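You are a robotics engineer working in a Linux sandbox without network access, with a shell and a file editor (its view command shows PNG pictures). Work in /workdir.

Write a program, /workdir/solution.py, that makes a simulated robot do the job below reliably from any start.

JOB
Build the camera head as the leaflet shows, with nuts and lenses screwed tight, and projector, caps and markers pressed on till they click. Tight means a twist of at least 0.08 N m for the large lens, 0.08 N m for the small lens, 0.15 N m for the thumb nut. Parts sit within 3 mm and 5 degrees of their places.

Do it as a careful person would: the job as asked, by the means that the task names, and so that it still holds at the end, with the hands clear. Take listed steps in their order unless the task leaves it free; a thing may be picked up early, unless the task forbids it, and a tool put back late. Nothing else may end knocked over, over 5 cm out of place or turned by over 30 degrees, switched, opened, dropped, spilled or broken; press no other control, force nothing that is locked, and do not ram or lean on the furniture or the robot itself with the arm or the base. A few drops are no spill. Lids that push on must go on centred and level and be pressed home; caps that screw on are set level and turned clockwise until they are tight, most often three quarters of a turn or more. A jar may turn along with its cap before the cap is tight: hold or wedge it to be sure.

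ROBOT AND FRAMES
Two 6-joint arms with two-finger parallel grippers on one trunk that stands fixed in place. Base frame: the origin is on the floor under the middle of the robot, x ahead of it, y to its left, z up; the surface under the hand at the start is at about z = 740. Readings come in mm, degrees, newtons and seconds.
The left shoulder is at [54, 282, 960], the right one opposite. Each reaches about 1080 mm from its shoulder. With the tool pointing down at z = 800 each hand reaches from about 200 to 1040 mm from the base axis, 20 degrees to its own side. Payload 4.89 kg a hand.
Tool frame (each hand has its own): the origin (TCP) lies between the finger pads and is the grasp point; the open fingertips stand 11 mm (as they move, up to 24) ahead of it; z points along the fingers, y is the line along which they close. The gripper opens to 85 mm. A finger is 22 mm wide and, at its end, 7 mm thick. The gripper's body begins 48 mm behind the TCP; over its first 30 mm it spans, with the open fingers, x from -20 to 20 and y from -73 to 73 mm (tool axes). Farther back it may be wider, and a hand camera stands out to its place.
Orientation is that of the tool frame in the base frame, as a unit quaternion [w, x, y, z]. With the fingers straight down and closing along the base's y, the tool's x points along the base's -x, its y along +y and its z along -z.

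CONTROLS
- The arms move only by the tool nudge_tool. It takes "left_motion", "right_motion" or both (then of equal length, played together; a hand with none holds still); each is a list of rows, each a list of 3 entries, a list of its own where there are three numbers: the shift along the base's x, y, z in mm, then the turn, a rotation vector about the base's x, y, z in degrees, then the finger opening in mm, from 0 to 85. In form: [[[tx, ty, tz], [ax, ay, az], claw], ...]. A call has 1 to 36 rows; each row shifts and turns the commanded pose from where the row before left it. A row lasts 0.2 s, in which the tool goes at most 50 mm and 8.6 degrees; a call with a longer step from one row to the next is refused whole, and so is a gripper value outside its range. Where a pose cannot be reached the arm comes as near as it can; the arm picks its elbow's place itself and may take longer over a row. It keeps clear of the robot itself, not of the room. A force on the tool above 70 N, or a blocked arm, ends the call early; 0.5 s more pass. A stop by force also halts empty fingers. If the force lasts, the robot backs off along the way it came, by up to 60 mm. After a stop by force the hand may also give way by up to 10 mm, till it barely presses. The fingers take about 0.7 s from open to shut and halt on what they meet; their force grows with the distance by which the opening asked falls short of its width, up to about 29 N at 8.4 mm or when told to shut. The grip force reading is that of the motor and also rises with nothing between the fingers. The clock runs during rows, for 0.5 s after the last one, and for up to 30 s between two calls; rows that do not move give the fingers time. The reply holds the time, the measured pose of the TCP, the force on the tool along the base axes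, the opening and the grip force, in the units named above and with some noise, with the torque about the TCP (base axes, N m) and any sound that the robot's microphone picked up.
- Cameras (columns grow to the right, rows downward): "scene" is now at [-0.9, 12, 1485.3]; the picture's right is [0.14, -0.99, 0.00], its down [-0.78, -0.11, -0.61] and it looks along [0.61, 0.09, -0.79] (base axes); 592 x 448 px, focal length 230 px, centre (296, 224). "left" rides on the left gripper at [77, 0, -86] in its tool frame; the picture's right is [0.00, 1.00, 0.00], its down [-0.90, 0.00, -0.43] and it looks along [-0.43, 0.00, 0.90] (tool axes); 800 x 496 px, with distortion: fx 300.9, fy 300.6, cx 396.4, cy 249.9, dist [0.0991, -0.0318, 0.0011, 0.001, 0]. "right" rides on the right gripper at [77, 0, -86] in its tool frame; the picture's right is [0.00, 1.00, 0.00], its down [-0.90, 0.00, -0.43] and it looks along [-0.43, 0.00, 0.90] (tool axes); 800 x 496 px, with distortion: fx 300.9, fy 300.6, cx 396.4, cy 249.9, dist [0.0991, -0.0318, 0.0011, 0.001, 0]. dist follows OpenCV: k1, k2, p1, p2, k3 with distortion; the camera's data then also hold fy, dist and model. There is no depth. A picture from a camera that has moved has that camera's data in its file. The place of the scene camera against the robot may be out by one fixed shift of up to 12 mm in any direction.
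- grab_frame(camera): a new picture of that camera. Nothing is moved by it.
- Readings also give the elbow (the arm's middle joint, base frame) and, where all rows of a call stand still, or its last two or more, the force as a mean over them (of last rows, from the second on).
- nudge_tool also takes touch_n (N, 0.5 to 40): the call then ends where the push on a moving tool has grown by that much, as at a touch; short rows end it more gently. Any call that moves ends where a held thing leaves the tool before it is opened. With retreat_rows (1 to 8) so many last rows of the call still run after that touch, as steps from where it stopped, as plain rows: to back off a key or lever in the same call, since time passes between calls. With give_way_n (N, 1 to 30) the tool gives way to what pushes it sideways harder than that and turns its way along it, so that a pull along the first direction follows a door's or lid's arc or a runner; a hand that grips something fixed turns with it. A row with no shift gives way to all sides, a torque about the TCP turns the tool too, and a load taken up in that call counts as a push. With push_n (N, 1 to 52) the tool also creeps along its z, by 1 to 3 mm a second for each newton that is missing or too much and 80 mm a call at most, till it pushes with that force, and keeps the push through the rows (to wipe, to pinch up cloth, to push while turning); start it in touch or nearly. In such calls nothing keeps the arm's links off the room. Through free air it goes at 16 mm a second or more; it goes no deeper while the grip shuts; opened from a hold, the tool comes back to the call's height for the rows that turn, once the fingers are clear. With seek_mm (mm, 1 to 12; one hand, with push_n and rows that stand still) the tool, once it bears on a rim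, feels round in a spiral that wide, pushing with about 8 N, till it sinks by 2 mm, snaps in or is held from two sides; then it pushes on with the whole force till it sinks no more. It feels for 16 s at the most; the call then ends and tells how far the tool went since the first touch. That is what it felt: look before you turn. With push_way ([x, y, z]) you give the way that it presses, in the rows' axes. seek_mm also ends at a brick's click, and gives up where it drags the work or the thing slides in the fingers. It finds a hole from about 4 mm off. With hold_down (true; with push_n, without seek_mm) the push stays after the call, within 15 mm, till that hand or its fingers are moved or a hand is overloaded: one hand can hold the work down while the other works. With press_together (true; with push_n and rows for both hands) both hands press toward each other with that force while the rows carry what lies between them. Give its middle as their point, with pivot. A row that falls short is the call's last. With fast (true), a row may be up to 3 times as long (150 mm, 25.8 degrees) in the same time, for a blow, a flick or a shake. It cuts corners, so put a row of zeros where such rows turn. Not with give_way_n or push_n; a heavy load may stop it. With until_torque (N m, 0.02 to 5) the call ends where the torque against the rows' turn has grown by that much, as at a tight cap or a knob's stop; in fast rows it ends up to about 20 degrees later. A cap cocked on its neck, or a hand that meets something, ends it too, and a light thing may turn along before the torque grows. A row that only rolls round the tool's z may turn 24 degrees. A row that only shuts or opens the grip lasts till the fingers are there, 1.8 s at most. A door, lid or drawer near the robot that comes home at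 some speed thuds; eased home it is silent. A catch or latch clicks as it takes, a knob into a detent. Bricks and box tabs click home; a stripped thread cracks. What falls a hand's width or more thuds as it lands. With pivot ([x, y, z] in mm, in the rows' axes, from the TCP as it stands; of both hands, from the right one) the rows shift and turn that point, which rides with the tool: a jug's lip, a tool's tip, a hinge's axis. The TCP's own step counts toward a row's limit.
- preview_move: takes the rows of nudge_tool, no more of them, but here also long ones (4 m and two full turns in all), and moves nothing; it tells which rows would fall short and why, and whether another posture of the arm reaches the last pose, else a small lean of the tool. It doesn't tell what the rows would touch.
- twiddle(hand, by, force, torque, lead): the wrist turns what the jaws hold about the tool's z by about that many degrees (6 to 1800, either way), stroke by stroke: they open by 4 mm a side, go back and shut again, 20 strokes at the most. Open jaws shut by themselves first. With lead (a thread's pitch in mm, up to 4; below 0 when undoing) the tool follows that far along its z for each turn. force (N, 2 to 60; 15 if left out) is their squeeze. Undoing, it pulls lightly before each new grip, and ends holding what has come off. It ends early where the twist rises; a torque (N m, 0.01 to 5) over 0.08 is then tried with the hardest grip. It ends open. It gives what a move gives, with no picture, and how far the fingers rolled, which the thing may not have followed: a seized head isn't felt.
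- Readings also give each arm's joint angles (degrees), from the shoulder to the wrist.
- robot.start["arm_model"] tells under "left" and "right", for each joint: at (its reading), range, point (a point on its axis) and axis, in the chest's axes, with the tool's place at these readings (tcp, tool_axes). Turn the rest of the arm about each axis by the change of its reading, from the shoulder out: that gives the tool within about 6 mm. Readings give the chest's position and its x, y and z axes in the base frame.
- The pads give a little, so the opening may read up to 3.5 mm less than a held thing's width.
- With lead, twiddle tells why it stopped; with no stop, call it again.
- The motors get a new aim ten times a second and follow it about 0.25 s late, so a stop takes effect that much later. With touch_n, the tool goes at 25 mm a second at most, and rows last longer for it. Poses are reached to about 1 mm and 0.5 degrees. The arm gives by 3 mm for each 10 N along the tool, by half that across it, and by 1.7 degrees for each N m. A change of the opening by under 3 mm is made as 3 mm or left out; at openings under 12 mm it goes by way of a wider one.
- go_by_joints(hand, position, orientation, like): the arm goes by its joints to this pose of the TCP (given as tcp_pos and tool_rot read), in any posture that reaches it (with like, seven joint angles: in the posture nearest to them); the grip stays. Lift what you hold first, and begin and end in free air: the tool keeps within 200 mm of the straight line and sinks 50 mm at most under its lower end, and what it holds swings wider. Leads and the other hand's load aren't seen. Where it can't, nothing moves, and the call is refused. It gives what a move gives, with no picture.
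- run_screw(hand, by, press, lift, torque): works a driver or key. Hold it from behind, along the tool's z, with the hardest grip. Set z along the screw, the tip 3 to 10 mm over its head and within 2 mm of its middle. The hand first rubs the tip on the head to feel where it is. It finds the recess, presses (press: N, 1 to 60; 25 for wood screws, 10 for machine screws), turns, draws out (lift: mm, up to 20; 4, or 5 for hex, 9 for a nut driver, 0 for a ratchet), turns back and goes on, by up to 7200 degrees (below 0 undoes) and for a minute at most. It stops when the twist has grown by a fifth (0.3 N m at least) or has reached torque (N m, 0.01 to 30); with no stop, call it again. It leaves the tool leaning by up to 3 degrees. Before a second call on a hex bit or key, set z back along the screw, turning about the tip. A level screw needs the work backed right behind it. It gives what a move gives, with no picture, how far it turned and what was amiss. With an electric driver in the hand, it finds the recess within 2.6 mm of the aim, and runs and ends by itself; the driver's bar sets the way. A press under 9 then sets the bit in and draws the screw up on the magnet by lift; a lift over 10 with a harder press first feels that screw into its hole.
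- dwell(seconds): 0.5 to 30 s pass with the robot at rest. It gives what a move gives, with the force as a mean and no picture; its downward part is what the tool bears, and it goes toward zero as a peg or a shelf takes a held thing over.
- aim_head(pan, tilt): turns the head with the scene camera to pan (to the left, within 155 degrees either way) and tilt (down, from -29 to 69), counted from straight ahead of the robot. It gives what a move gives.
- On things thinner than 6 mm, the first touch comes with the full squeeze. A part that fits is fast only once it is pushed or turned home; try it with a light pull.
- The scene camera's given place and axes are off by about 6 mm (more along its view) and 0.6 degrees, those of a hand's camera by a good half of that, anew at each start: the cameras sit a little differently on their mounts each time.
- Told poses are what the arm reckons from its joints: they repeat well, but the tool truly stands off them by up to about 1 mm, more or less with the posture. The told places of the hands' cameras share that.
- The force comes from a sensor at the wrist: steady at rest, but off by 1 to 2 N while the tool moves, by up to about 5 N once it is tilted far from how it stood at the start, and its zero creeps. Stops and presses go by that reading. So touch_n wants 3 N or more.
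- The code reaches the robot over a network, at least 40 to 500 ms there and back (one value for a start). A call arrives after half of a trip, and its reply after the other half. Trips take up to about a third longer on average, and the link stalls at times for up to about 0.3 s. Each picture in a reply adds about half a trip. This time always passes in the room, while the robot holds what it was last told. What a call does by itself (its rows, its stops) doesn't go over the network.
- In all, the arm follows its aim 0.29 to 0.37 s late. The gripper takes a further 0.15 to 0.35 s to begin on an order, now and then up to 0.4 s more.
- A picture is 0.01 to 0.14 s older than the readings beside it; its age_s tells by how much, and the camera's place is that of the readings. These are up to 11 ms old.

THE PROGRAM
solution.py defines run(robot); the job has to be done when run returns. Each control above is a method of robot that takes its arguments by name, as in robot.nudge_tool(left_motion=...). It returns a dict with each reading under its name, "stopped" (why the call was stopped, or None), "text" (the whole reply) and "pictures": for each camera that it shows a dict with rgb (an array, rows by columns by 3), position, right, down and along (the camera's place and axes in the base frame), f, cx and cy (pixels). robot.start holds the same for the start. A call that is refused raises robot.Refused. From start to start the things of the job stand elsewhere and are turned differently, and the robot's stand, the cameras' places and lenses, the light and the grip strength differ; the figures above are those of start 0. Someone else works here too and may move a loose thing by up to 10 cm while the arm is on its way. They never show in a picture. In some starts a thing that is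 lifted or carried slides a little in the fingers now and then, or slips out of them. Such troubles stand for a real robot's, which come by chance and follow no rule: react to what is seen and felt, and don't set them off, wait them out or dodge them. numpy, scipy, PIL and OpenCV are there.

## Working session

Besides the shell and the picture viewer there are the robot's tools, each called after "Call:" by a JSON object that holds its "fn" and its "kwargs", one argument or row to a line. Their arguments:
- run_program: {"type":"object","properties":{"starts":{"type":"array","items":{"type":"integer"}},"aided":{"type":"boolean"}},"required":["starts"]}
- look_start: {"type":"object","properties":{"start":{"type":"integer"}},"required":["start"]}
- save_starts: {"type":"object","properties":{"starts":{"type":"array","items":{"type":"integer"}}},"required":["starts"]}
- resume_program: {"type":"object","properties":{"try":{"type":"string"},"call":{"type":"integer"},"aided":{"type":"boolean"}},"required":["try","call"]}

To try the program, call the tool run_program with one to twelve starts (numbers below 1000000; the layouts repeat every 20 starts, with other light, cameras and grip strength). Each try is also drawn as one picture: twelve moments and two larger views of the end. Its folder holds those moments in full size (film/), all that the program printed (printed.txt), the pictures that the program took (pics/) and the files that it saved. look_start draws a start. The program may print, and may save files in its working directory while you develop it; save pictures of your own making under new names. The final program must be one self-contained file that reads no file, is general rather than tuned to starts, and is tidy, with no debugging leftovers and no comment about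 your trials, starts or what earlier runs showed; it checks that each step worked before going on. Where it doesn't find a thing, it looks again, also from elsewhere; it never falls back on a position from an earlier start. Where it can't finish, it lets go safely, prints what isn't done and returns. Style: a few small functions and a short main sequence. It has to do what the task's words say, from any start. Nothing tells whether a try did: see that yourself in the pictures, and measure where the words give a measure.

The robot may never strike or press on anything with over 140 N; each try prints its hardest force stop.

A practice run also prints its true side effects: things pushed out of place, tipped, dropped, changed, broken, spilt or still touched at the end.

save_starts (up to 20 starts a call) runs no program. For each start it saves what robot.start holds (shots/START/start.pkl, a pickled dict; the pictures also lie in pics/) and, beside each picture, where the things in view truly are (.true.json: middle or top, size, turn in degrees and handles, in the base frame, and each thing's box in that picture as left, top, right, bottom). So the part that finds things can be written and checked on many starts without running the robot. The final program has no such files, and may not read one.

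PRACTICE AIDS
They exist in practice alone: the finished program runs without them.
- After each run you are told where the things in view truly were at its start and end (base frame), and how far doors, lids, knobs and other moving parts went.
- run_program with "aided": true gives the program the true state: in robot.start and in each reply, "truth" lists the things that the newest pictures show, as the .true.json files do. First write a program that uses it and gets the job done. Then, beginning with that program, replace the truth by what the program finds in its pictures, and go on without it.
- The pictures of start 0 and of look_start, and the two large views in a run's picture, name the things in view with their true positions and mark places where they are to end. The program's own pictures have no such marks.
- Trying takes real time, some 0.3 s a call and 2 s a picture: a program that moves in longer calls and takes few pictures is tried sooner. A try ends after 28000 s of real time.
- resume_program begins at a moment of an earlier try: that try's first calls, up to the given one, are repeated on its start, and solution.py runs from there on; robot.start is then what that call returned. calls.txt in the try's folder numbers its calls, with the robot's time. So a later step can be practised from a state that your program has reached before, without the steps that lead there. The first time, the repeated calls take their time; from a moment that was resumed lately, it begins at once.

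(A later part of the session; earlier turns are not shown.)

```bash
cd /workdir && cat src/d_hand.py src/e_search.py
```

```text
# ---------------------------------------------------------------- the hands

EYE, SIGHT, DOWN = np.array([77.0, 0, -86]), unit(np.array([-0.53, 0, 1])), turn(180 * Y)


def downward(pos, yaw=0, tilt=0):
    """A tool pose with the fingers down and tilted toward `yaw`; the camera is on the other side."""
    return Pose(pos, turn(yaw * Z) @ turn(-tilt * Y) @ DOWN)


def pointing(axis, camera_side):
    """The tool's orientation with its fingers along `axis` and its camera toward `camera_side`."""
    y = unit(np.cross(axis, camera_side))
    return np.array([np.cross(y, unit(axis)), y, unit(axis)]).T


def gripper_balls(opening):
    """Rows of middle and radius that outline the gripper and its camera, in the tool's frame."""
    tip, face, across = fingertip(opening), opening / 2, np.linspace(-11, 11, 5)
    half = np.vstack([grid_of(across, face + np.array([0, 4, 8]), [tip], [0]),
                      grid_of(across, face + np.array([0, 6.5, 13]), tip - np.array([7, 15, 24]), [0]),
                      grid_of([-8, 8], face + np.array([8, 17, 26]), tip - np.array([41, 54]), [8]),
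                      grid_of([0], [10, 32, 54], [-68], [21]), grid_of([0], [0], [-122, -165], [43]),
                      grid_of([-42, 50, 72, 88], [9], [-93, -110], [18])])
    return np.vstack([half, half * [1, -1, 1, 1]])


class Hand:
    def __init__(self, robot, side):
        self.robot, self.side, self.sign = robot, side, 1 if side == 'left' else -1
        self.shoulder = np.array([60, 420 * self.sign, 960])
        self.home = downward([330, 430 * self.sign, 1080])
        self.mount, self.white, self.calibrated = Pose(), None, False
        self.asked, self.snapped = 85.0, False
        self.part = self.grasp = self.grip = self.width = self.origin = None
        self.note(robot.start)
        self.bracket = self.pose.inverse() * told_place(robot.start['pictures'][side])

    def note(self, reply):
        w, x, y, z = reply[self.side + '_tool_rot']
        self.pose = Pose(reply[self.side + '_tcp_pos'], Rotation.from_quat([x, y, z, w]).as_matrix())
        self.opening = reply[self.side + '_width']
        self.stopped = reply['stopped'] or ''
        self.snapped |= any('snap' in row or 'click' in row for row in reply['text'].splitlines() if row.startswith('heard'))
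        if self.part:
            self.part.pose = self.pose * self.grip

    def wrist(self, pos, axis):
        """The middles of the three wrist joints, and the tool's orientation at no wrist roll."""
        last = pos - 242 * axis
        out = last - self.shoulder
        swing = np.arctan2(out[1], out[0]) + self.sign * np.arcsin(134 / max(np.hypot(*out[:2]), 135))
        across = np.array([-np.sin(swing), np.cos(swing), 0])
        ahead = unit(np.cross(axis, across))
        return last - [0 * Z, 100 * ahead, 100 * ahead - 127 * self.sign * across], pointing(axis, -ahead)

    def roll(self, tool):
        return heading(tool.rot[:, 0] @ self.wrist(tool.pos, tool.axis)[1])

    def stretch(self, tool):
        return np.linalg.norm(self.wrist(tool.pos, tool.axis)[0][2] - self.shoulder)

    def reaches(self, tool):
        out = tool.pos - 242 * tool.axis - self.shoulder
        return (np.hypot(*out[:2]) > 240 and self.sign * tool.pos[1] > -300
                and 200 < self.stretch(tool) < 808 and abs(self.roll(tool)) < 165)

    def strain(self, tool):
        """How awkward a pose is for the arm."""
        return ((angle_between(tool.axis, -Z) / 45) ** 3 + (self.roll(tool) / 160) ** 2
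                + max(0, self.stretch(tool) - 730) / 50 + max(0, 380 - self.stretch(tool)) / 80)

    def balls(self, tool, opening):
        """Rows of middle and radius that outline the hand and its wrist at this pose."""
        balls, wrist = gripper_balls(opening), self.wrist(tool.pos, tool.axis)[0]
        return np.vstack([np.insert(tool(balls[:, :3]), 3, balls[:, 3], 1), np.insert(wrist, 3, 58, 1)])

    def way(self, start, goal, stride=45):
        """Poses from start to goal that keep the wrist roll inside its range."""
        rolls = self.roll(start), self.roll(goal)
        count = int(max(np.linalg.norm(goal.pos - start.pos) / stride, abs(rolls[1] - rolls[0]) / 8)) + 1
        while True:
            poses = [start]
            for t in np.arange(1, count + 1) / count:
                pos, axis = (1 - t) * start.pos + t * goal.pos, unit((1 - t) * start.axis + t * goal.axis)
                poses.append(Pose(pos, self.wrist(pos, axis)[1] @ turn(np.interp(t, [0, 1], rolls) * Z)))
            most = max(np.linalg.norm(rotvec_of(b.rot @ a.rot.T)) for a, b in zip(poses, poses[1:]))
            if most < 8.3:
                return poses[1:]
            count = int(count * most / 8) + 1

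    def play(self, steps, **options):
        """Runs rows of shift and turn at the opening asked, until they end or are stopped."""
        self.stopped = ''
        rows = [[list(map(float, shift)), list(map(float, spin)), float(self.asked)] for shift, spin in steps]
        for first in range(0, len(rows), 36):
            self.note(self.robot.nudge_tool(**{self.side + '_motion': rows[first:first + 36]}, **options))
            if self.stopped:
                return

    def move(self, *goals, stride=45, **options):
        poses = [self.pose]
        for goal in goals:
            poses += self.way(poses[-1], goal, stride) + [goal] * (1 if goal is goals[-1] else 2)
        self.play([(b.pos - a.pos, rotvec_of(b.rot @ a.rot.T)) for a, b in zip(poses, poses[1:])], **options)

    def rest(self, rows=2, **options):
        self.play([(0 * Z, 0 * Z)] * rows, **options)

    def set_opening(self, opening):
        self.asked = np.clip(opening, 0, 85)
        self.rest(1)

    def check_hold(self):
        if self.part and (self.opening < self.grasp.least - 2 or 'left the tool' in self.stopped):
            name, self.part = self.part.kind.name, None
            raise Trouble(f'the {name} slipped out of the fingers')


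# ---------------------------------------------------------------- searching the pictures

CORNER, CELL, CELLS = np.array([280.0, -620]), 2, (464, 672)
LEVEL, CLOSE = (4, 4, 0.5, 0.05, 0.05, 3), (9, 7, 5, 3, 2, 1.5)


def top_view(view, height):
    """The picture laid onto a level plane, as cells over the table, and which cells it shows."""
    x, y = (CORNER[i] + CELL * (8 * np.arange(CELLS[i] // 8) + 3.5) for i in (0, 1))
    points = np.stack(np.broadcast_arrays(x[:, None], y, height), -1)
    pixels, shown = (cv2.resize(a.astype(np.float32), CELLS[::-1]) for a in (view.project(points), view.shows(points)))
    return view.read(pixels), shown > 0.99


def edge_energy(image, blur):
    """The squared slopes of a picture: along its columns, crossed, along its rows."""
    u, v = (cv2.Sobel(image, cv2.CV_32F, dx, 1 - dx, scale=1 / 8) for dx in (1, 0))
    return cv2.GaussianBlur(np.dstack([(u * u).sum(2), (u * v).sum(2), (v * v).sum(2)]), (0, 0), blur)


def hues(rgb):
    """log(red / green), log(blue / green) and brightness of colours given against the table's."""
    red, green, blue = np.moveaxis(rgb + 0.01, -1, 0)
    return np.stack([np.log(red / green), np.log(blue / green), (red + green + blue) / 3], -1)


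def within(colour, bounds):
    return np.all((colour > bounds[::2]) & (colour < bounds[1::2]), axis=-1)


def fused(views, height, measure):
    """The mean over the views of a measure of their top views."""
    total, count = 0, 0.5
    for view in views:
        image, shown = top_view(view, height)
        total += np.atleast_3d(measure(image, view.hand.white)) * shown[..., None]
        count += shown[..., None]
    return (total / count).astype(np.float32)


def edge_directions(image, white):
    """Edges as vectors at twice their angle, so that the two ways along an edge count alike."""
    uu, uv, vv = np.moveaxis(edge_energy(image, 1.2), -1, 0)
    return np.dstack([uu - vv, -2 * uv]) / (uu + vv + 12)[..., None]


def find_outline(lines, patches, height, views, yaws, avoid=()):
    """The pose at this height that best matches level edges `lines`, and `patches` of points and their colour."""
    def coarse(z, measure):
        return cv2.resize(fused(views, height + z, measure), None, fx=0.5, fy=0.5, interpolation=cv2.INTER_AREA)

    def gathered(image, points, weights):
        kernel = np.zeros((2 * half + 1,) * 2, np.float32)
        np.add.at(kernel, tuple(np.round(points[:, :2] / (2 * CELL)).astype(int).T + half), weights)
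        return cv2.filter2D(image, -1, kernel, borderType=cv2.BORDER_CONSTANT)

    half = int(np.hypot(lines[:, 0], lines[:, 1]).max() / (2 * CELL)) + 2
    edges = [(coarse(z, edge_directions), lines[lines[:, 2].round() == z]) for z in np.unique(lines[:, 2].round())]
    colours = [(coarse(0, lambda image, white: within(hues(image / white), bounds)), at) for at, bounds in patches]
    cells = np.insert(CORNER + CELL * (2 * np.indices(np.array(CELLS) // 2).transpose(1, 2, 0) + 0.5), 2, height, -1)
    free = np.all([cells[..., 2] > 0] + [thing.distance(cells) > 30 for thing in avoid], axis=0)
    best = -np.inf, None
    for yaw in yaws:
        spin = turn(yaw * Z).T
        score = sum(gathered(image, points @ spin, 0.25 / len(points)) for image, points in colours)
        for image, rows in edges:
            doubled = 2 * np.radians(yaw + heading(rows[:, 3:].T))
            for channel, weights in enumerate((np.cos(doubled), np.sin(doubled))):
                score += gathered(image[..., channel], rows[:, :3] @ spin, weights / len(lines))
        top = np.unravel_index(np.argmax(score * free), score.shape)
        if score[top] > best[0]:
            best = score[top], Pose(cells[top], turn(yaw * Z))
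    return best[1]


def top_lines(shape, z=0):
    return shape.creases[np.abs(shape.creases[:, 2] - z) < 0.1] - [0, 0, z, 0, 0, 0]


def levelled(pose, height):
    return Pose(pose.pos * [1, 1, 0] + height * Z, turn(heading(pose.rot[:, 0]) * Z))


def find_frame(views):
    labels = [(grid_of(x + np.arange(-12, 13, 4), [-38, -30], [0]), colour) for x, colour in ((-50, BLUE), (50, RED))]
    return find_outline(top_lines(FRAME), labels, FRAME_TOP, views, range(0, 360, 3))


def find_boards(views, avoid):
    """The two boards. They are so alike that both ways of telling them apart are tried."""
    def find(shape, others):
        wood = grid_of(*[np.arange(-90, 91, 15)] * 2, [0]), WOOD
        pose = find_outline(top_lines(shape), [wood], BOARD_TOP, views, range(-132, -47, 3), avoid + others)
        match = fit(shape, pose, nearest_views(views, pose.pos, 4), LEVEL)
        board = Thing(shape, levelled(match.pose, BOARD_TOP))
        quality[board] = match.quality
        return board

    quality = {}
    first = find(BOARDS[0], [])
    pairs = [[large, find(BOARDS[1], [large])] for large in (first, find(BOARDS[0], [first]))]
    return max(pairs, key=lambda pair: sum(quality[board] for board in pair))


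def find_leaflet(views, avoid):
    return find_outline(LEAFLET_LINES, [], TABLE, views, range(-126, -53, 2), avoid) * Pose(rot=LEAFLET_LEAN)


def find_plate(views):
    dark = grid_of(np.arange(-108, 109, 8), [-19, 19], [0]), PLATE.colours[0][1]
    poses = [find_outline(top_lines(PLATE.shape, 8), [dark], top, views, range(0, 180, 3)) for top in (748, 756, 765, 795)]
    return max((fit(PLATE.shape, pose.shifted(-8 * Z), nearest_views(views, pose.pos, 4), (3, 3, 2, 2, 2, 3))
                for pose in poses), key=lambda match: match.quality)


def calibrate(hand, frame, views):
    """Corrects the place of a hand's camera from its views of the frame; returns the frame's match."""
    tries = []
    for shift in (0 * X, 4 * X, -4 * X, 4 * Y, -4 * Y):
        hand.mount = Pose()
        tries.append((fit(FRAME, frame.shifted(shift), views, (10, 10, 0.01, 0.01, 0.01, 3),
                          (12, 10, 8, 6, 5, 4, 3, 2, 1.5, 1.5), calibrate=[hand]), hand.mount))
    match, hand.mount = max(tries, key=lambda one: one[0].quality)
    return match


def nearest_views(views, point, count):
    """The nearest of the views that show the surroundings of the point, or failing that the nearest one."""
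    around = point + grid_of([-18, 18], [-18, 18], [0])
    views = sorted(views, key=lambda view: np.linalg.norm(view.camera.pos - point))
    return [view for view in views if view.shows(around).all()][:count] or views[:1]


def colour_share(views, points, bounds):
    """How many of the points, as a share, show this colour."""
    return np.mean([within(hues(view.read(view.project(points)[None]) / view.hand.white), bounds) for view in views])


def has_colours(kind, pose, views):
    return all(colour_share(views, pose(points), bounds) > 0.4 for points, bounds in kind.colours)


def overlaps(shape, pose, things, depth):
    """Whether the core of a placed shape lies deeper than this in any of the things."""
    core = pose(0.7 * shape.skin + 0.3 * shape.middle)
    return any(thing.distance(core).min() < -depth for thing in things)


def stands_out(image, white):
    ground = cv2.medianBlur(image.astype(np.uint8), 35).astype(np.float32)
    differs = np.linalg.norm(image - ground, axis=2) / (np.linalg.norm(ground, axis=2) + 1)
    return np.clip(differs * 4 - 0.2, 0, 1) * (ground.mean(axis=2) > 0.35 * white.mean())


def find_blobs(views, height, avoid):
    """Places away from the things to avoid where something small stands out from its surroundings."""
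    cells = np.insert(CORNER + CELL * np.indices(CELLS).transpose(1, 2, 0), 2, height, -1)
    marks = fused(views, height, stands_out)[..., 0]
    for thing in avoid:
        marks *= np.minimum(thing.distance(cells), thing.distance(cells + 11 * Z)) > 4
    for step, size in ((cv2.MORPH_CLOSE, 3), (cv2.MORPH_OPEN, 5)):
        marks = cv2.morphologyEx(marks, step, cv2.getStructuringElement(cv2.MORPH_ELLIPSE, (size, size)))
    uu, uv, vv = (ndimage.gaussian_filter(marks, 6, order) * 36 for order in ((2, 0), (1, 1), (0, 2)))
    roundness, marks = -(uu + vv) / 2 - np.hypot((uu - vv) / 2, uv), ndimage.gaussian_filter(marks, 5)
    return list(cells[(marks == ndimage.maximum_filter(marks, 11)) & (marks > 0.12) & (roundness > 0.025)])


def rests_of(kind):
    """The orientations in which a part can rest, each with how usual it is."""
    yaws = [turn(yaw * Z) for yaw in range(0, 360, 15)]
    flat = yaws[:kind.period // 15 or 1]
    return ([(rot, 1) for rot in flat] + [(rot @ turn(180 * X), 0.7) for rot in flat]
            + [(rot @ turn(kind.lying * Y), 0.95) for rot in yaws])


def slide_onto_edges(shape, pose, views):
    """Shifts a placed shape over the table to where its edges match best; returns the evidence and the pose."""
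    shifts = grid_of(np.arange(-20, 21, 2), np.arange(-20, 21, 2), [0])
    middle, evidence = pose(shape.middle), np.zeros(len(shifts))
    for view in views:
        _, pixels, normals = view.edges(shape, pose)
        if len(pixels):
            moved = pixels + (view.project(middle + shifts) - view.project(middle))[:, None]
            uu, uv, vv = np.moveaxis(view.read(moved, view.energy), -1, 0)
            across = uu * normals[:, 0] ** 2 + 2 * uv * normals[:, 0] * normals[:, 1] + vv * normals[:, 1] ** 2
            evidence += ((across / (across + 3 * (uu + vv - across) + 25)) - 0.2).sum(axis=1)
    return evidence.max(), pose.shifted(shifts[evidence.argmax()])


def level_under(points, supports):
    """The heights of the table, or of the highest of the supports, under points."""
    heights = np.arange(TABLE, TABLE + 50)
    columns = (points * [1, 1, 0])[..., None, :] + (heights[:, None] - 0.4) * Z
    return (heights * np.any([thing.distance(columns) < 0 for thing in supports], axis=0)).max(axis=-1).clip(TABLE)


def match_part(kind, spot, views, supports):
    """The best match of a part of this kind that rests near the spot, if any has its colours. On a step it may lean."""
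    ring = toward(np.arange(0, 360, 15)).T
    levels = level_under(spot + 24 * ring, supports)
    beds = [(level, np.eye(3), 0.3) for level in set(levels)]
    if len(beds) > 1:
        beds.append((levels.min(), turn(18 * unit(np.cross((levels - levels.mean()) @ ring, Z))), 8))
    guesses, hiding = [], [thing for thing in supports if thing.shape not in BOARDS]
    for level, lean, doubt in beds:
        for rot, usual in rests_of(kind):
            evidence, pose = slide_onto_edges(kind.shape, kind.shape.resting(lean @ rot, spot * [1, 1, 0] + level * Z), views)
            guesses.append((evidence * usual, pose, usual * (1 - doubt / 100), (3, 3, 0.5 + doubt / 3, doubt, doubt, 8)))
    guesses = [guess for guess in sorted(guesses, key=lambda guess: -guess[0])[:40]
               if has_colours(kind, guess[1], views) and not overlaps(kind.shape, guess[1], supports, 2.5)]
    matches = [(fit(kind.shape, pose, views, spread, (3, 2, 1.5, 1.5), hiding), usual) for _, pose, usual, spread in guesses[:5]]
    return max(matches, key=lambda one: one[0].evidence * one[1], default=[None])[0]


def find_parts(wanted, spots, views, supports, known, doubted, least=0.15):
    """Tells which of the wanted kinds lie at the spots, besides the known things. Doubted finds count for less."""
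    matches, wanted, found = [], list(wanted), []
    for spot in spots:
        close, around = nearest_views(views, spot, 3), spot + grid_of(*[np.arange(-18, 19, 3)] * 2, [0])
        for kind in set(wanted):
            match = colour_share(close, around, kind.colours[0][1]) > 0.04 and match_part(kind, spot, close, supports)
            if match:
                part = Thing(kind.shape, match.pose, kind)
                doubts = sum(other.kind is kind and np.linalg.norm(other.middle - part.middle) < 15 for other in doubted)
                if match.quality * 0.75 ** doubts > least and not overlaps(part.shape, part.pose, known, 2.5):
                    matches.append((match.evidence * len(kind.colours) * 0.4 ** doubts, part))
    for _, part in sorted(matches, key=lambda one: -one[0]):
        if part.kind in wanted and not overlaps(part.shape, part.pose, found, 0):
            wanted.remove(part.kind)
            found.append(part)
    return found


def window_up(pose, views):
    """The projector's pose, turned end for end if the views show its dark window at the foot."""
    votes = 0
    for end, outward in ((pose(40 * Z), pose.axis), (pose.pos, -pose.axis)):
        for view in views:
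            facing = unit(view.camera.pos - end) @ outward
            if facing > 0.35 and view.shows(end):
                centre, rim = (np.median(view.read(view.project(end + circle(0 * Z, r, 1)[None, :, :3] @ pose.rot.T)), (0, 1))
                               for r in (2, 7.2))
                votes += facing * (outward @ pose.axis) * (min(np.linalg.norm(centre - rim) / np.linalg.norm(rim), 0.8) - 0.35)
    return pose if votes >= 0 else pose * Pose(40 * Z, turn(180 * Y))
```

```bash
cd /workdir && cat src/f_bench.py src/g_plan.py
```

```text
# ---------------------------------------------------------------- moving and looking

WALL = -690
STATIONS = {'right': [(480, -280, 0), (620, -280, 0), (760, -280, 0), (880, -280, 0), (960, -250, 25)],
            'left': [(480, 380, 0), (620, 380, 0), (760, 380, 0), (890, 380, 0), (970, 280, 25),
                     (820, 80, 0), (700, 60, 0), (590, 60, 0), (480, 60, 0)]}


class Bench:
    """What is known of the things on the table, and the hands' ways among them."""

    def __init__(self, robot):
        self.robot, self.hands = robot, [Hand(robot, side) for side in STATIONS]
        self.frame = self.leaflet = self.area = self.handled = None
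        self.boards, self.loose, self.mounted, self.doubted = [], [], [], []

    @property
    def things(self):
        return [thing for thing in [self.frame, self.leaflet] + self.boards + self.loose + self.mounted if thing]

    @property
    def supports(self):
        return self.boards + [self.frame] + self.mounted

    def missing(self):
        """The kinds of the parts that are not yet mounted, one entry for each part."""
        return [kind for kind in KINDS for _ in kind.seats[sum(part.kind is kind for part in self.mounted):]]

    def set_frame(self, pose):
        pose = levelled(pose, FRAME_TOP)
        for part in self.mounted:
            part.pose = pose * self.frame.pose.inverse() * part.pose
        self.frame = Thing(FRAME, pose)

    def room(self, points, radii=0, skip=None):
        """For each set of balls, its least distance from the table, the wall and the things."""
        gaps = np.minimum(points[..., 2] - TABLE, points[..., 1] - WALL)
        for thing in self.things:
            near = np.linalg.norm(points - thing.middle, axis=-1) < thing.shape.extent + radii + 40
            if thing is not skip and near.any():
                gaps[near] = np.minimum(gaps[near], thing.distance(points[near]))
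        return (gaps - radii).min(axis=-1)

    def skyline(self):
        """The height above which nothing is in the way even if it has been moved, the leaflet apart once it is found."""
        return max([799] + [part.pose.pos[2] + part.shape.height + 4 for part in self.mounted]) if self.leaflet else 1015

    def flies(self, hand, tool):
        """Whether the hand and its load are over the skyline here and clear of everything."""
        balls = hand.balls(tool, hand.opening if hand.part else hand.asked)
        if hand.part:
            balls = np.vstack([balls, np.insert((tool * hand.grip)(hand.part.shape.skin), 3, 0, 1)])
        return (balls[:, 2] - balls[:, 3]).min() > self.skyline() and self.room(balls[:, :3], balls[:, 3], hand.part) > 11

    def route(self, hand, start, goal):
        """The corners of the lowest clear way from start to goal, if there is one."""
        for height in np.arange(min(start.pos[2], goal.pos[2]), 1150, 12):
            over = [pose.shifted(max(0, height - pose.pos[2]) * Z) for pose in (start, goal)]
            if all(self.flies(hand, pose) for pose in over) and all(
                    self.flies(hand, pose) and hand.stretch(pose) < 815 for pose in hand.way(*over, 25)):
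                return [pose for pose, low in zip(over, (start, goal)) if height > low.pos[2]] + [goal]

    def travel(self, hand, goal):
        """Takes the hand over everything in its way to the goal, once the other hand has made room."""
        for other in self.hands:
            if other is not hand and goal is not hand.home and np.linalg.norm(other.pose.pos - other.home.pos) > 20:
                self.travel(other, other.home)
        corners = self.route(hand, hand.pose, goal)
        if not corners:
            via = downward([600, 300 * hand.sign, 1060])
            legs = self.route(hand, hand.pose, via), self.route(hand, via, goal)
            if not all(legs):
                raise Trouble('there is no clear way for the arm')
            corners = legs[0] + legs[1]
        low = not self.flies(hand, goal)
        hand.move(*corners[:-1] if low else corners)
        if low and not hand.stopped:
            hand.move(goal, stride=5, touch_n=8)
        hand.check_hold()
        if hand.stopped:
            raise Trouble('the arm was stopped on its way')

    def look(self, hand):
        return View(self.robot.grab_frame(camera=hand.side)['pictures'][hand.side], hand, self.leaflet)

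    def look_at(self, hand, point, side, tilt=12):
        """A close picture of the point, taken from about the direction `side`."""
        options = grid_of(range(-165, 181, 15), [0, 12, 25, 40], [190, 205, 235, 290])
        for off, lean, distance in options[np.argsort(np.abs(options - [0, tilt, 190]) @ [1 / 15, 1 / 10, 1 / 35])]:
            tool = downward(point, side + off + 180, lean) * Pose(-EYE - distance * SIGHT)
            sight = np.linspace(point, tool(EYE), 12)[3:]
            if hand.reaches(tool) and self.flies(hand, tool) and self.room(sight) > 4:
                self.travel(hand, tool)
                return self.look(hand)
        raise Trouble('there is no place to look from')

    def look_round(self, hand, point):
        side = heading(hand.shoulder - point)
        return [self.look_at(hand, point, side + off, tilt) for off, tilt in ((-90, 0), (0, 25), (0, 0), (90, 0))]

    def find_fixtures(self, views):
        """Finds the large things: frame, boards, leaflet and, while it is loose, the clamp plate."""
        for view in views:
            view.leaflet = None
        guesses = [find_frame(views)] + ([self.frame.pose] if self.frame else [])
        self.set_frame(max((self.match_frame(pose, nearest_views(views, pose.pos, 5)) for pose in guesses),
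                           key=lambda match: match.quality).pose)
        self.boards, self.loose = find_boards(views, [self.frame]), []
        if PLATE in self.missing():
            plate = find_plate(views)
            self.loose = [Thing(PLATE.shape, plate.pose, PLATE)] if plate.quality > 0.15 else []
        self.leaflet = Thing(LEAFLET, find_leaflet(views, [self.frame] + self.boards + self.loose))
        for view in views:
            view.leaflet = self.leaflet

    def match_frame(self, pose, views):
        """Fits the frame from this pose on, leaving out what the parts on it hide."""
        hiding = [Thing(part.shape, pose * self.frame.pose.inverse() * part.pose) for part in self.mounted]
        return fit(FRAME, levelled(pose, FRAME_TOP), views, LEVEL, (10, 7, 5, 3, 2, 1.5, 1.5), hiding)

    def calibrate(self, hand, views):
        """Takes close views of the frame and corrects the place of the hand's camera by them."""
        close = self.look_round(hand, self.frame.pose.pos)
        match = calibrate(hand, self.frame.pose, [view for view in views if view.hand is hand] + close)
        if match.quality < 0.15:
            raise Trouble('the frame was not found')
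        self.set_frame(match.pose)
        hand.calibrated = True
        return close

    def match_seated(self, kind, seat, views):
        """The pose of a part of this kind that stands in its seat, home or not; None if the views show none."""
        home = self.frame.pose * Pose(seat)
        match = fit(kind.shape, home.shifted(kind.sunk / 2 * Z), views, (1, 1, 4, 3, 3, 1), CLOSE, [self.frame] + self.mounted)
        if match.quality > 0.24 and has_colours(kind, match.pose, views):
            return match.pose

    def nearest_hand(self, point):
        return min(self.hands, key=lambda hand: np.linalg.norm(hand.shoulder - point))

    def search_frame(self, kind, seat):
        """Looks from close by for a lost part: in its seat, on the frame and beside it."""
        halves = self.frame.pose([[-55, 0, 0], [55, 0, 0]])
        views = [view for half in halves for view in self.look_round(self.nearest_hand(half), half)]
        pose = self.match_seated(kind, seat, nearest_views(views, self.frame.pose(seat), 4))
        if pose:
            return [Thing(kind.shape, pose, kind)]
        spots = self.frame.pose(grid_of(np.linspace(-136, 136, 9), np.linspace(-54, 54, 4), [0]))
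        return find_parts([kind], spots, views, self.supports, self.things, self.doubted, 0.27)

    def survey(self, shift, lost=None):
        """Looks over the whole table and finds everything anew. `lost`: kind and seat of a part to seek on the frame."""
        places = [part.middle for part in self.loose if part.kind is not PLATE]
        views = []
        for hand in self.hands:
            hand.asked = 85
            for x, y, tilt in STATIONS[hand.side]:
                self.travel(hand, downward([x - abs(shift), y + shift, 1035], shift / 2, tilt))
                views.append(self.look(hand))
            hand.white = np.median([np.median(view.image[:280], (0, 1)) for view in views if view.hand is hand], 0)
        self.find_fixtures(views)
        close = [view for hand in self.hands[::-1] if not hand.calibrated for view in self.calibrate(hand, views)]
        if close:
            self.find_fixtures(views)
        wanted = [kind for kind in self.missing() if kind is not PLATE]
        for part in self.search_frame(*lost) if lost and lost[0] in wanted else []:
            self.loose.append(part)
            wanted.remove(part.kind)
        spots = find_blobs(views, TABLE + 10, [self.frame, self.leaflet] + self.loose + self.mounted)
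        spots += [place for place in places if place[2] < 775 and all(np.hypot(*(place - spot)[:2]) > 12 for spot in spots)]
        self.loose += find_parts(wanted, spots, views + close, self.boards, self.things, self.doubted)
        if self.area is None:
            standing = [thing.pose(thing.shape.skin) for thing in self.things]
            self.area = Delaunay(np.vstack([skin[skin[:, 2] < FRAME_TOP, :2] for skin in standing]))

    def inspect(self, hand, part):
        """Measures a loose part from close by."""
        kind, home = part.kind, heading(hand.shoulder - part.middle)
        first = home + (wrap(heading(part.pose.axis) - home, 180) if 45 < part.tilt < 135 else 45)
        sides = [first, first - np.copysign(90, first - home)]
        hand.asked = 85
        views = [self.look_at(hand, part.middle, side) for side in
                 sorted(sides, key=lambda side: angle_between(toward(side), hand.pose.rot[:, 0]))]
        match = match_part(kind, part.middle, views, self.supports) if kind is not PLATE else None
        for start in [part.pose] + ([match.pose] if match else []):
            free = fit(kind.shape, start, views, (3, 3, 3, 8, 8, 8), others=[self.frame] + self.mounted)
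            if has_colours(kind, free.pose, views) and free.evidence > (1.2 * match.evidence if match else 0):
                match = free
        if not match or match.quality < 0.25:
            raise Trouble(f'the {kind.name} is not where it was')
        part.pose = window_up(match.pose, views) if kind is PROJECTOR else match.pose


# ---------------------------------------------------------------- choosing grasps and places

TILTS = [0, -20, 20, -33, 33, -45, 45, -57, 57]
Grasp = namedtuple('Grasp', 'cost hand grip opening width least rest')
Transfer = namedtuple('Transfer', 'cost grasp goal seated')


def cheapest(options, count):
    return sorted((option for option in options if np.isfinite(option.cost)), key=lambda option: option.cost)[:count]


def crowding(bench, hand, tool, part, openings, lifts=(0,)):
    """How cramped the fingers are at this pose, open and shut, for each lift of the tool; infinite if they don't fit."""
    balls = np.vstack([hand.balls(tool, opening) for opening in openings])
    shifts = np.vstack([0 * X] + [margin * toward(np.arange(0, 360, 90) + heading(tool.rot[:, 1])).T for margin in (2.5, 6)])
    points = balls[:, :3] + (np.outer(lifts, Z)[:, None] + shifts)[:, :, None]
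    fits = bench.room(points, balls[:, 3], part) > 1.2
    return np.where(fits[:, 0], 3 * ~fits[:, :5].all(axis=1) + ~fits.all(axis=1), np.inf)


def grasp_at(bench, hand, part, held, rot, depth, *facts):
    """The grasp with the tool turned so and its fingertips up to `depth` beyond the point held, if the fingers fit.

    `facts`: the part's width there, the least opening that still holds it, and its orientation when it is put down.
    """
    width, grasps, lifts = facts[0], [], np.arange(0, 14, 1.0)
    tool = Pose(held - (fingertip(width) - depth) * rot[:, 2], rot)
    lifts = lifts[(lifts * abs(rot[2, 0]) < 9.5) & (depth + lifts * rot[2, 2] > 1.5)]
    if rot[2, 2] < -0.48 and hand.reaches(tool) and hand.reaches(tool.shifted(70 * Z)):
        for opening, penalty in ((width + 16, 0), (width + 7, 1.5)):
            costs = crowding(bench, hand, tool, part, (width, opening), lifts) + lifts / 6 + penalty
            grip = tool.shifted(lifts[costs.argmin()] * Z).inverse() * part.pose
            grasps.append(Grasp(costs.min() + hand.strain(tool), hand, grip, opening, *facts))
            if costs.min() < 3:
                break
    return cheapest(grasps, 1)


def true_grasps(bench, hand, part, pitches):
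    """The best grasps square to the part for each pitch: the angle between the fingers and its axis, 0 from its top."""
    kind = part.kind
    spins = np.arange(0, 360, kind.period or 15) + (0 if kind.period else heading(part.pose.rot[2]))
    for pitch in pitches:
        grasps, depth = [], 11 if pitch else kind.waist - kind.tips
        lean = 0 if pitch in TILTS else -np.sign(pitch) * kind.lying
        for spin in spins:
            rot = part.pose.rot @ turn(spin * Z) @ turn(pitch * Y) @ DOWN
            if abs(rot[2, 1]) < (0.35 if kind.period else 0.15):
                grasps += grasp_at(bench, hand, part, part.pose(kind.waist * Z), rot, depth,
                                   kind.width, kind.width - 4, turn(lean * Y) @ turn(-spin * Z))
        yield from cheapest(grasps, 2)


def rough_grasps(bench, hand, part):
    """A few grasps from any side, good enough to move the part as it lies."""
    box = grid_of(*[np.arange(low, high + 1, 1.5) for low, high in zip(part.shape.skin.min(axis=0), part.shape.skin.max(axis=0))])
    bulk, options = part.pose(box[part.shape.distance(box) < 0.5]), []
    for yaw, tilt, aside in grid_of(range(0, 360, 15), [0, -30, -45, -57, 30, 45, 57], [0, -7, 7]):
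        rot = downward(0 * Z, yaw + heading(part.pose.rot[:, 0] + part.pose.axis), tilt).rot
        ahead = np.cross(rot[:, 1], Z)
        held = part.pose(part.kind.waist * Z) + aside * ahead
        across = ((bulk - held) @ rot[:, 1])[np.abs((bulk - held) @ ahead) < 20]
        held, width = held + (across.max() + across.min()) / 2 * rot[:, 1], np.ptp(across)
        if width < 60:
            options.append((hand.strain(Pose(held, rot)) + abs(aside) / 4 + width / 8, held, rot, width))
    grasps = (grasp for _, held, rot, width in sorted(options, key=lambda option: option[0])
              for grasp in grasp_at(bench, hand, part, held, rot, 9, width, 4, part.pose.rot))
    return islice(grasps, 4)


def best_goal(bench, part, grasp, goals, seated=False):
    """Of pairs of cost and pose for the part, the one that suits the arm best, with its whole cost.

    Off its seat, a part may be let go a little high if the fingers would touch the table first.
    """
    hand, options, best = grasp.hand, [], (np.inf, None)
    lifts = np.arange(0, 1 if seated else 13, 2)
    for cost, goal in goals:
        tool = goal * grasp.grip.inverse()
        if tool.axis[2] < -0.48 and hand.reaches(tool) and hand.reaches(tool.shifted((40 if seated else 70) * Z)):
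            options.append((cost + hand.strain(tool), goal, tool))
    for cost, goal, tool in sorted(options, key=lambda option: option[0])[:40]:
        if cost < best[0]:
            costs = cost + crowding(bench, hand, tool, part, (grasp.width, grasp.width + 11), lifts) + lifts
            if costs.min() < best[0]:
                best = costs.min(), goal.shifted(lifts[costs.argmin()] * Z)
    return best


def seat_goals(bench, kind, seat, grasp):
    """The part's poses on its seat; those are better from which the hand's camera sees much of the frame."""
    for yaw in range(0, 360, kind.period or 15):
        pose = Pose(seat, turn(yaw * Z))
        eye = (pose * grasp.grip.inverse())(EYE)
        yield max(0, abs(eye[0]) - 60) / 40, bench.frame.pose * pose


def free_spots(bench, part, hands):
    """Level places with room round them that one of the hands reaches from above, the nearest to the part first."""
    spots = grid_of(np.arange(400, 950, 25), np.arange(-450, 500, 25), [0.0])
    ring = np.vstack([0 * X, 30 * toward(np.arange(0, 360, 30)).T])
    levels = level_under(spots[:, None] + ring, bench.boards)
    spots[:, 2] = levels[:, 0]
    free = (np.ptp(levels, axis=1) == 0) & (bench.area.find_simplex((spots[:, None] + ring)[..., :2]) >= 0).all(axis=1)
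    for thing in bench.things:
        if thing is not part and thing not in bench.boards:
            free &= thing.distance(spots + 20 * Z) > 45
    spots = [spot for spot in spots[free] if any(
        hand.reaches(downward(spot + 100 * Z)) and hand.stretch(downward(spot + 100 * Z)) < 770 for hand in hands)]
    return sorted(spots, key=lambda spot: np.linalg.norm(spot - part.middle))


def rest_goals(bench, part, grasp, spots):
    """The part's poses on some of the spots that the hand reaches. Lying, it has its top toward the arm."""
    hand = grasp.hand
    spots = [spot for spot in spots if hand.stretch(downward(spot + 60 * Z)) < 830]
    for spot in spots[:3] + spots[3:200:len(spots) // 12 + 1]:
        for yaw in range(0, 360, 20):
            goal = part.shape.resting(turn(yaw * Z) @ grasp.rest, spot)
            if abs(goal.axis[2]) < 0.7 and angle_between(goal.axis, (hand.shoulder - spot) * [1, 1, 0]) > 70:
                continue
            if part.kind is not PLATE or lies_free(bench, part, goal):
                yield np.linalg.norm(spot - part.middle) / 300, goal


def lies_free(bench, part, goal):
    core, skin = (goal(scale * part.shape.skin) for scale in (0.5, 1.05))
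    return (np.ptp(level_under(core, bench.boards)) == 0 and (bench.area.find_simplex(core[:, :2]) >= 0).all()
            and bench.room(skin + 2 * Z, 0, part) > 1.5)


def fitters(bench, kind, seat):
    """The hands that reach the seat from above."""
    tool = downward(bench.frame.pose(seat) + (kind.tips + 24 + 40) * Z)
    return [hand for hand in bench.hands if hand.reaches(tool) and hand.stretch(tool) < 803]


def plan(bench, part, seat, preferred=None):
    """The part's next transfer: onto its seat, or else to a free spot, upright, lying or as it is."""
    def best(hands, grasps_of, *pitches, seated=False):
        transfers = []
        for grasp in (grasp for hand in hands for grasp in grasps_of(bench, hand, part, *pitches)):
            goals = seat_goals(bench, part.kind, seat, grasp) if seated else rest_goals(bench, part, grasp, spots)
            cost, goal = best_goal(bench, part, grasp, goals, seated)
            transfers.append(Transfer(cost + grasp.cost - 2 * (grasp.hand is preferred), grasp, goal, seated))
        return cheapest(transfers, 1)

    hands = fitters(bench, part.kind, seat)
    spots = free_spots(bench, part, hands)
    transfers = ((best(bench.hands, true_grasps, TILTS, seated=True) if part.kind is PLATE
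                  else best(hands, true_grasps, [0], seated=True))
                 or best(bench.hands, true_grasps, TILTS)
                 or best(bench.hands, true_grasps, [sign * pitch for sign in (-1, 1) for pitch in (60, 90, 120, 135, 147)])
                 or best(bench.hands, rough_grasps))
    if not transfers:
        raise Trouble(f'the {part.kind.name} is out of reach')
    return transfers[0]


def frame_move(bench):
    """Where the frame has to be drawn so that every seat is within reach; None if it can stay."""
    def worst(pose):
        return max(min(hand.stretch(downward(pose(seat) + (kind.tips + 64) * Z)) for hand in bench.hands)
                   for kind in KINDS for seat in kind.seats)

    def cost(pose):
        hits = bench.room(pose(top_lines(FRAME)[:, :3]) - 15 * Z, 0, bench.frame) < 3
        return (np.linalg.norm(pose.pos - now.pos) + 1.5 * angle_between(pose.rot[:, 0], now.rot[:, 0])
                + 40 * hits + 10 * max(0, worst(pose) - 780))

    now = bench.frame.pose
    if worst(now) > 795:
        return min((now.turned(turn(spin * Z), now.pos).shifted(length * toward(way))
                    for length, way, spin in grid_of([10, 20, 30, 40], range(120, 241, 20), range(-20, 21, 10))), key=cost)
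```

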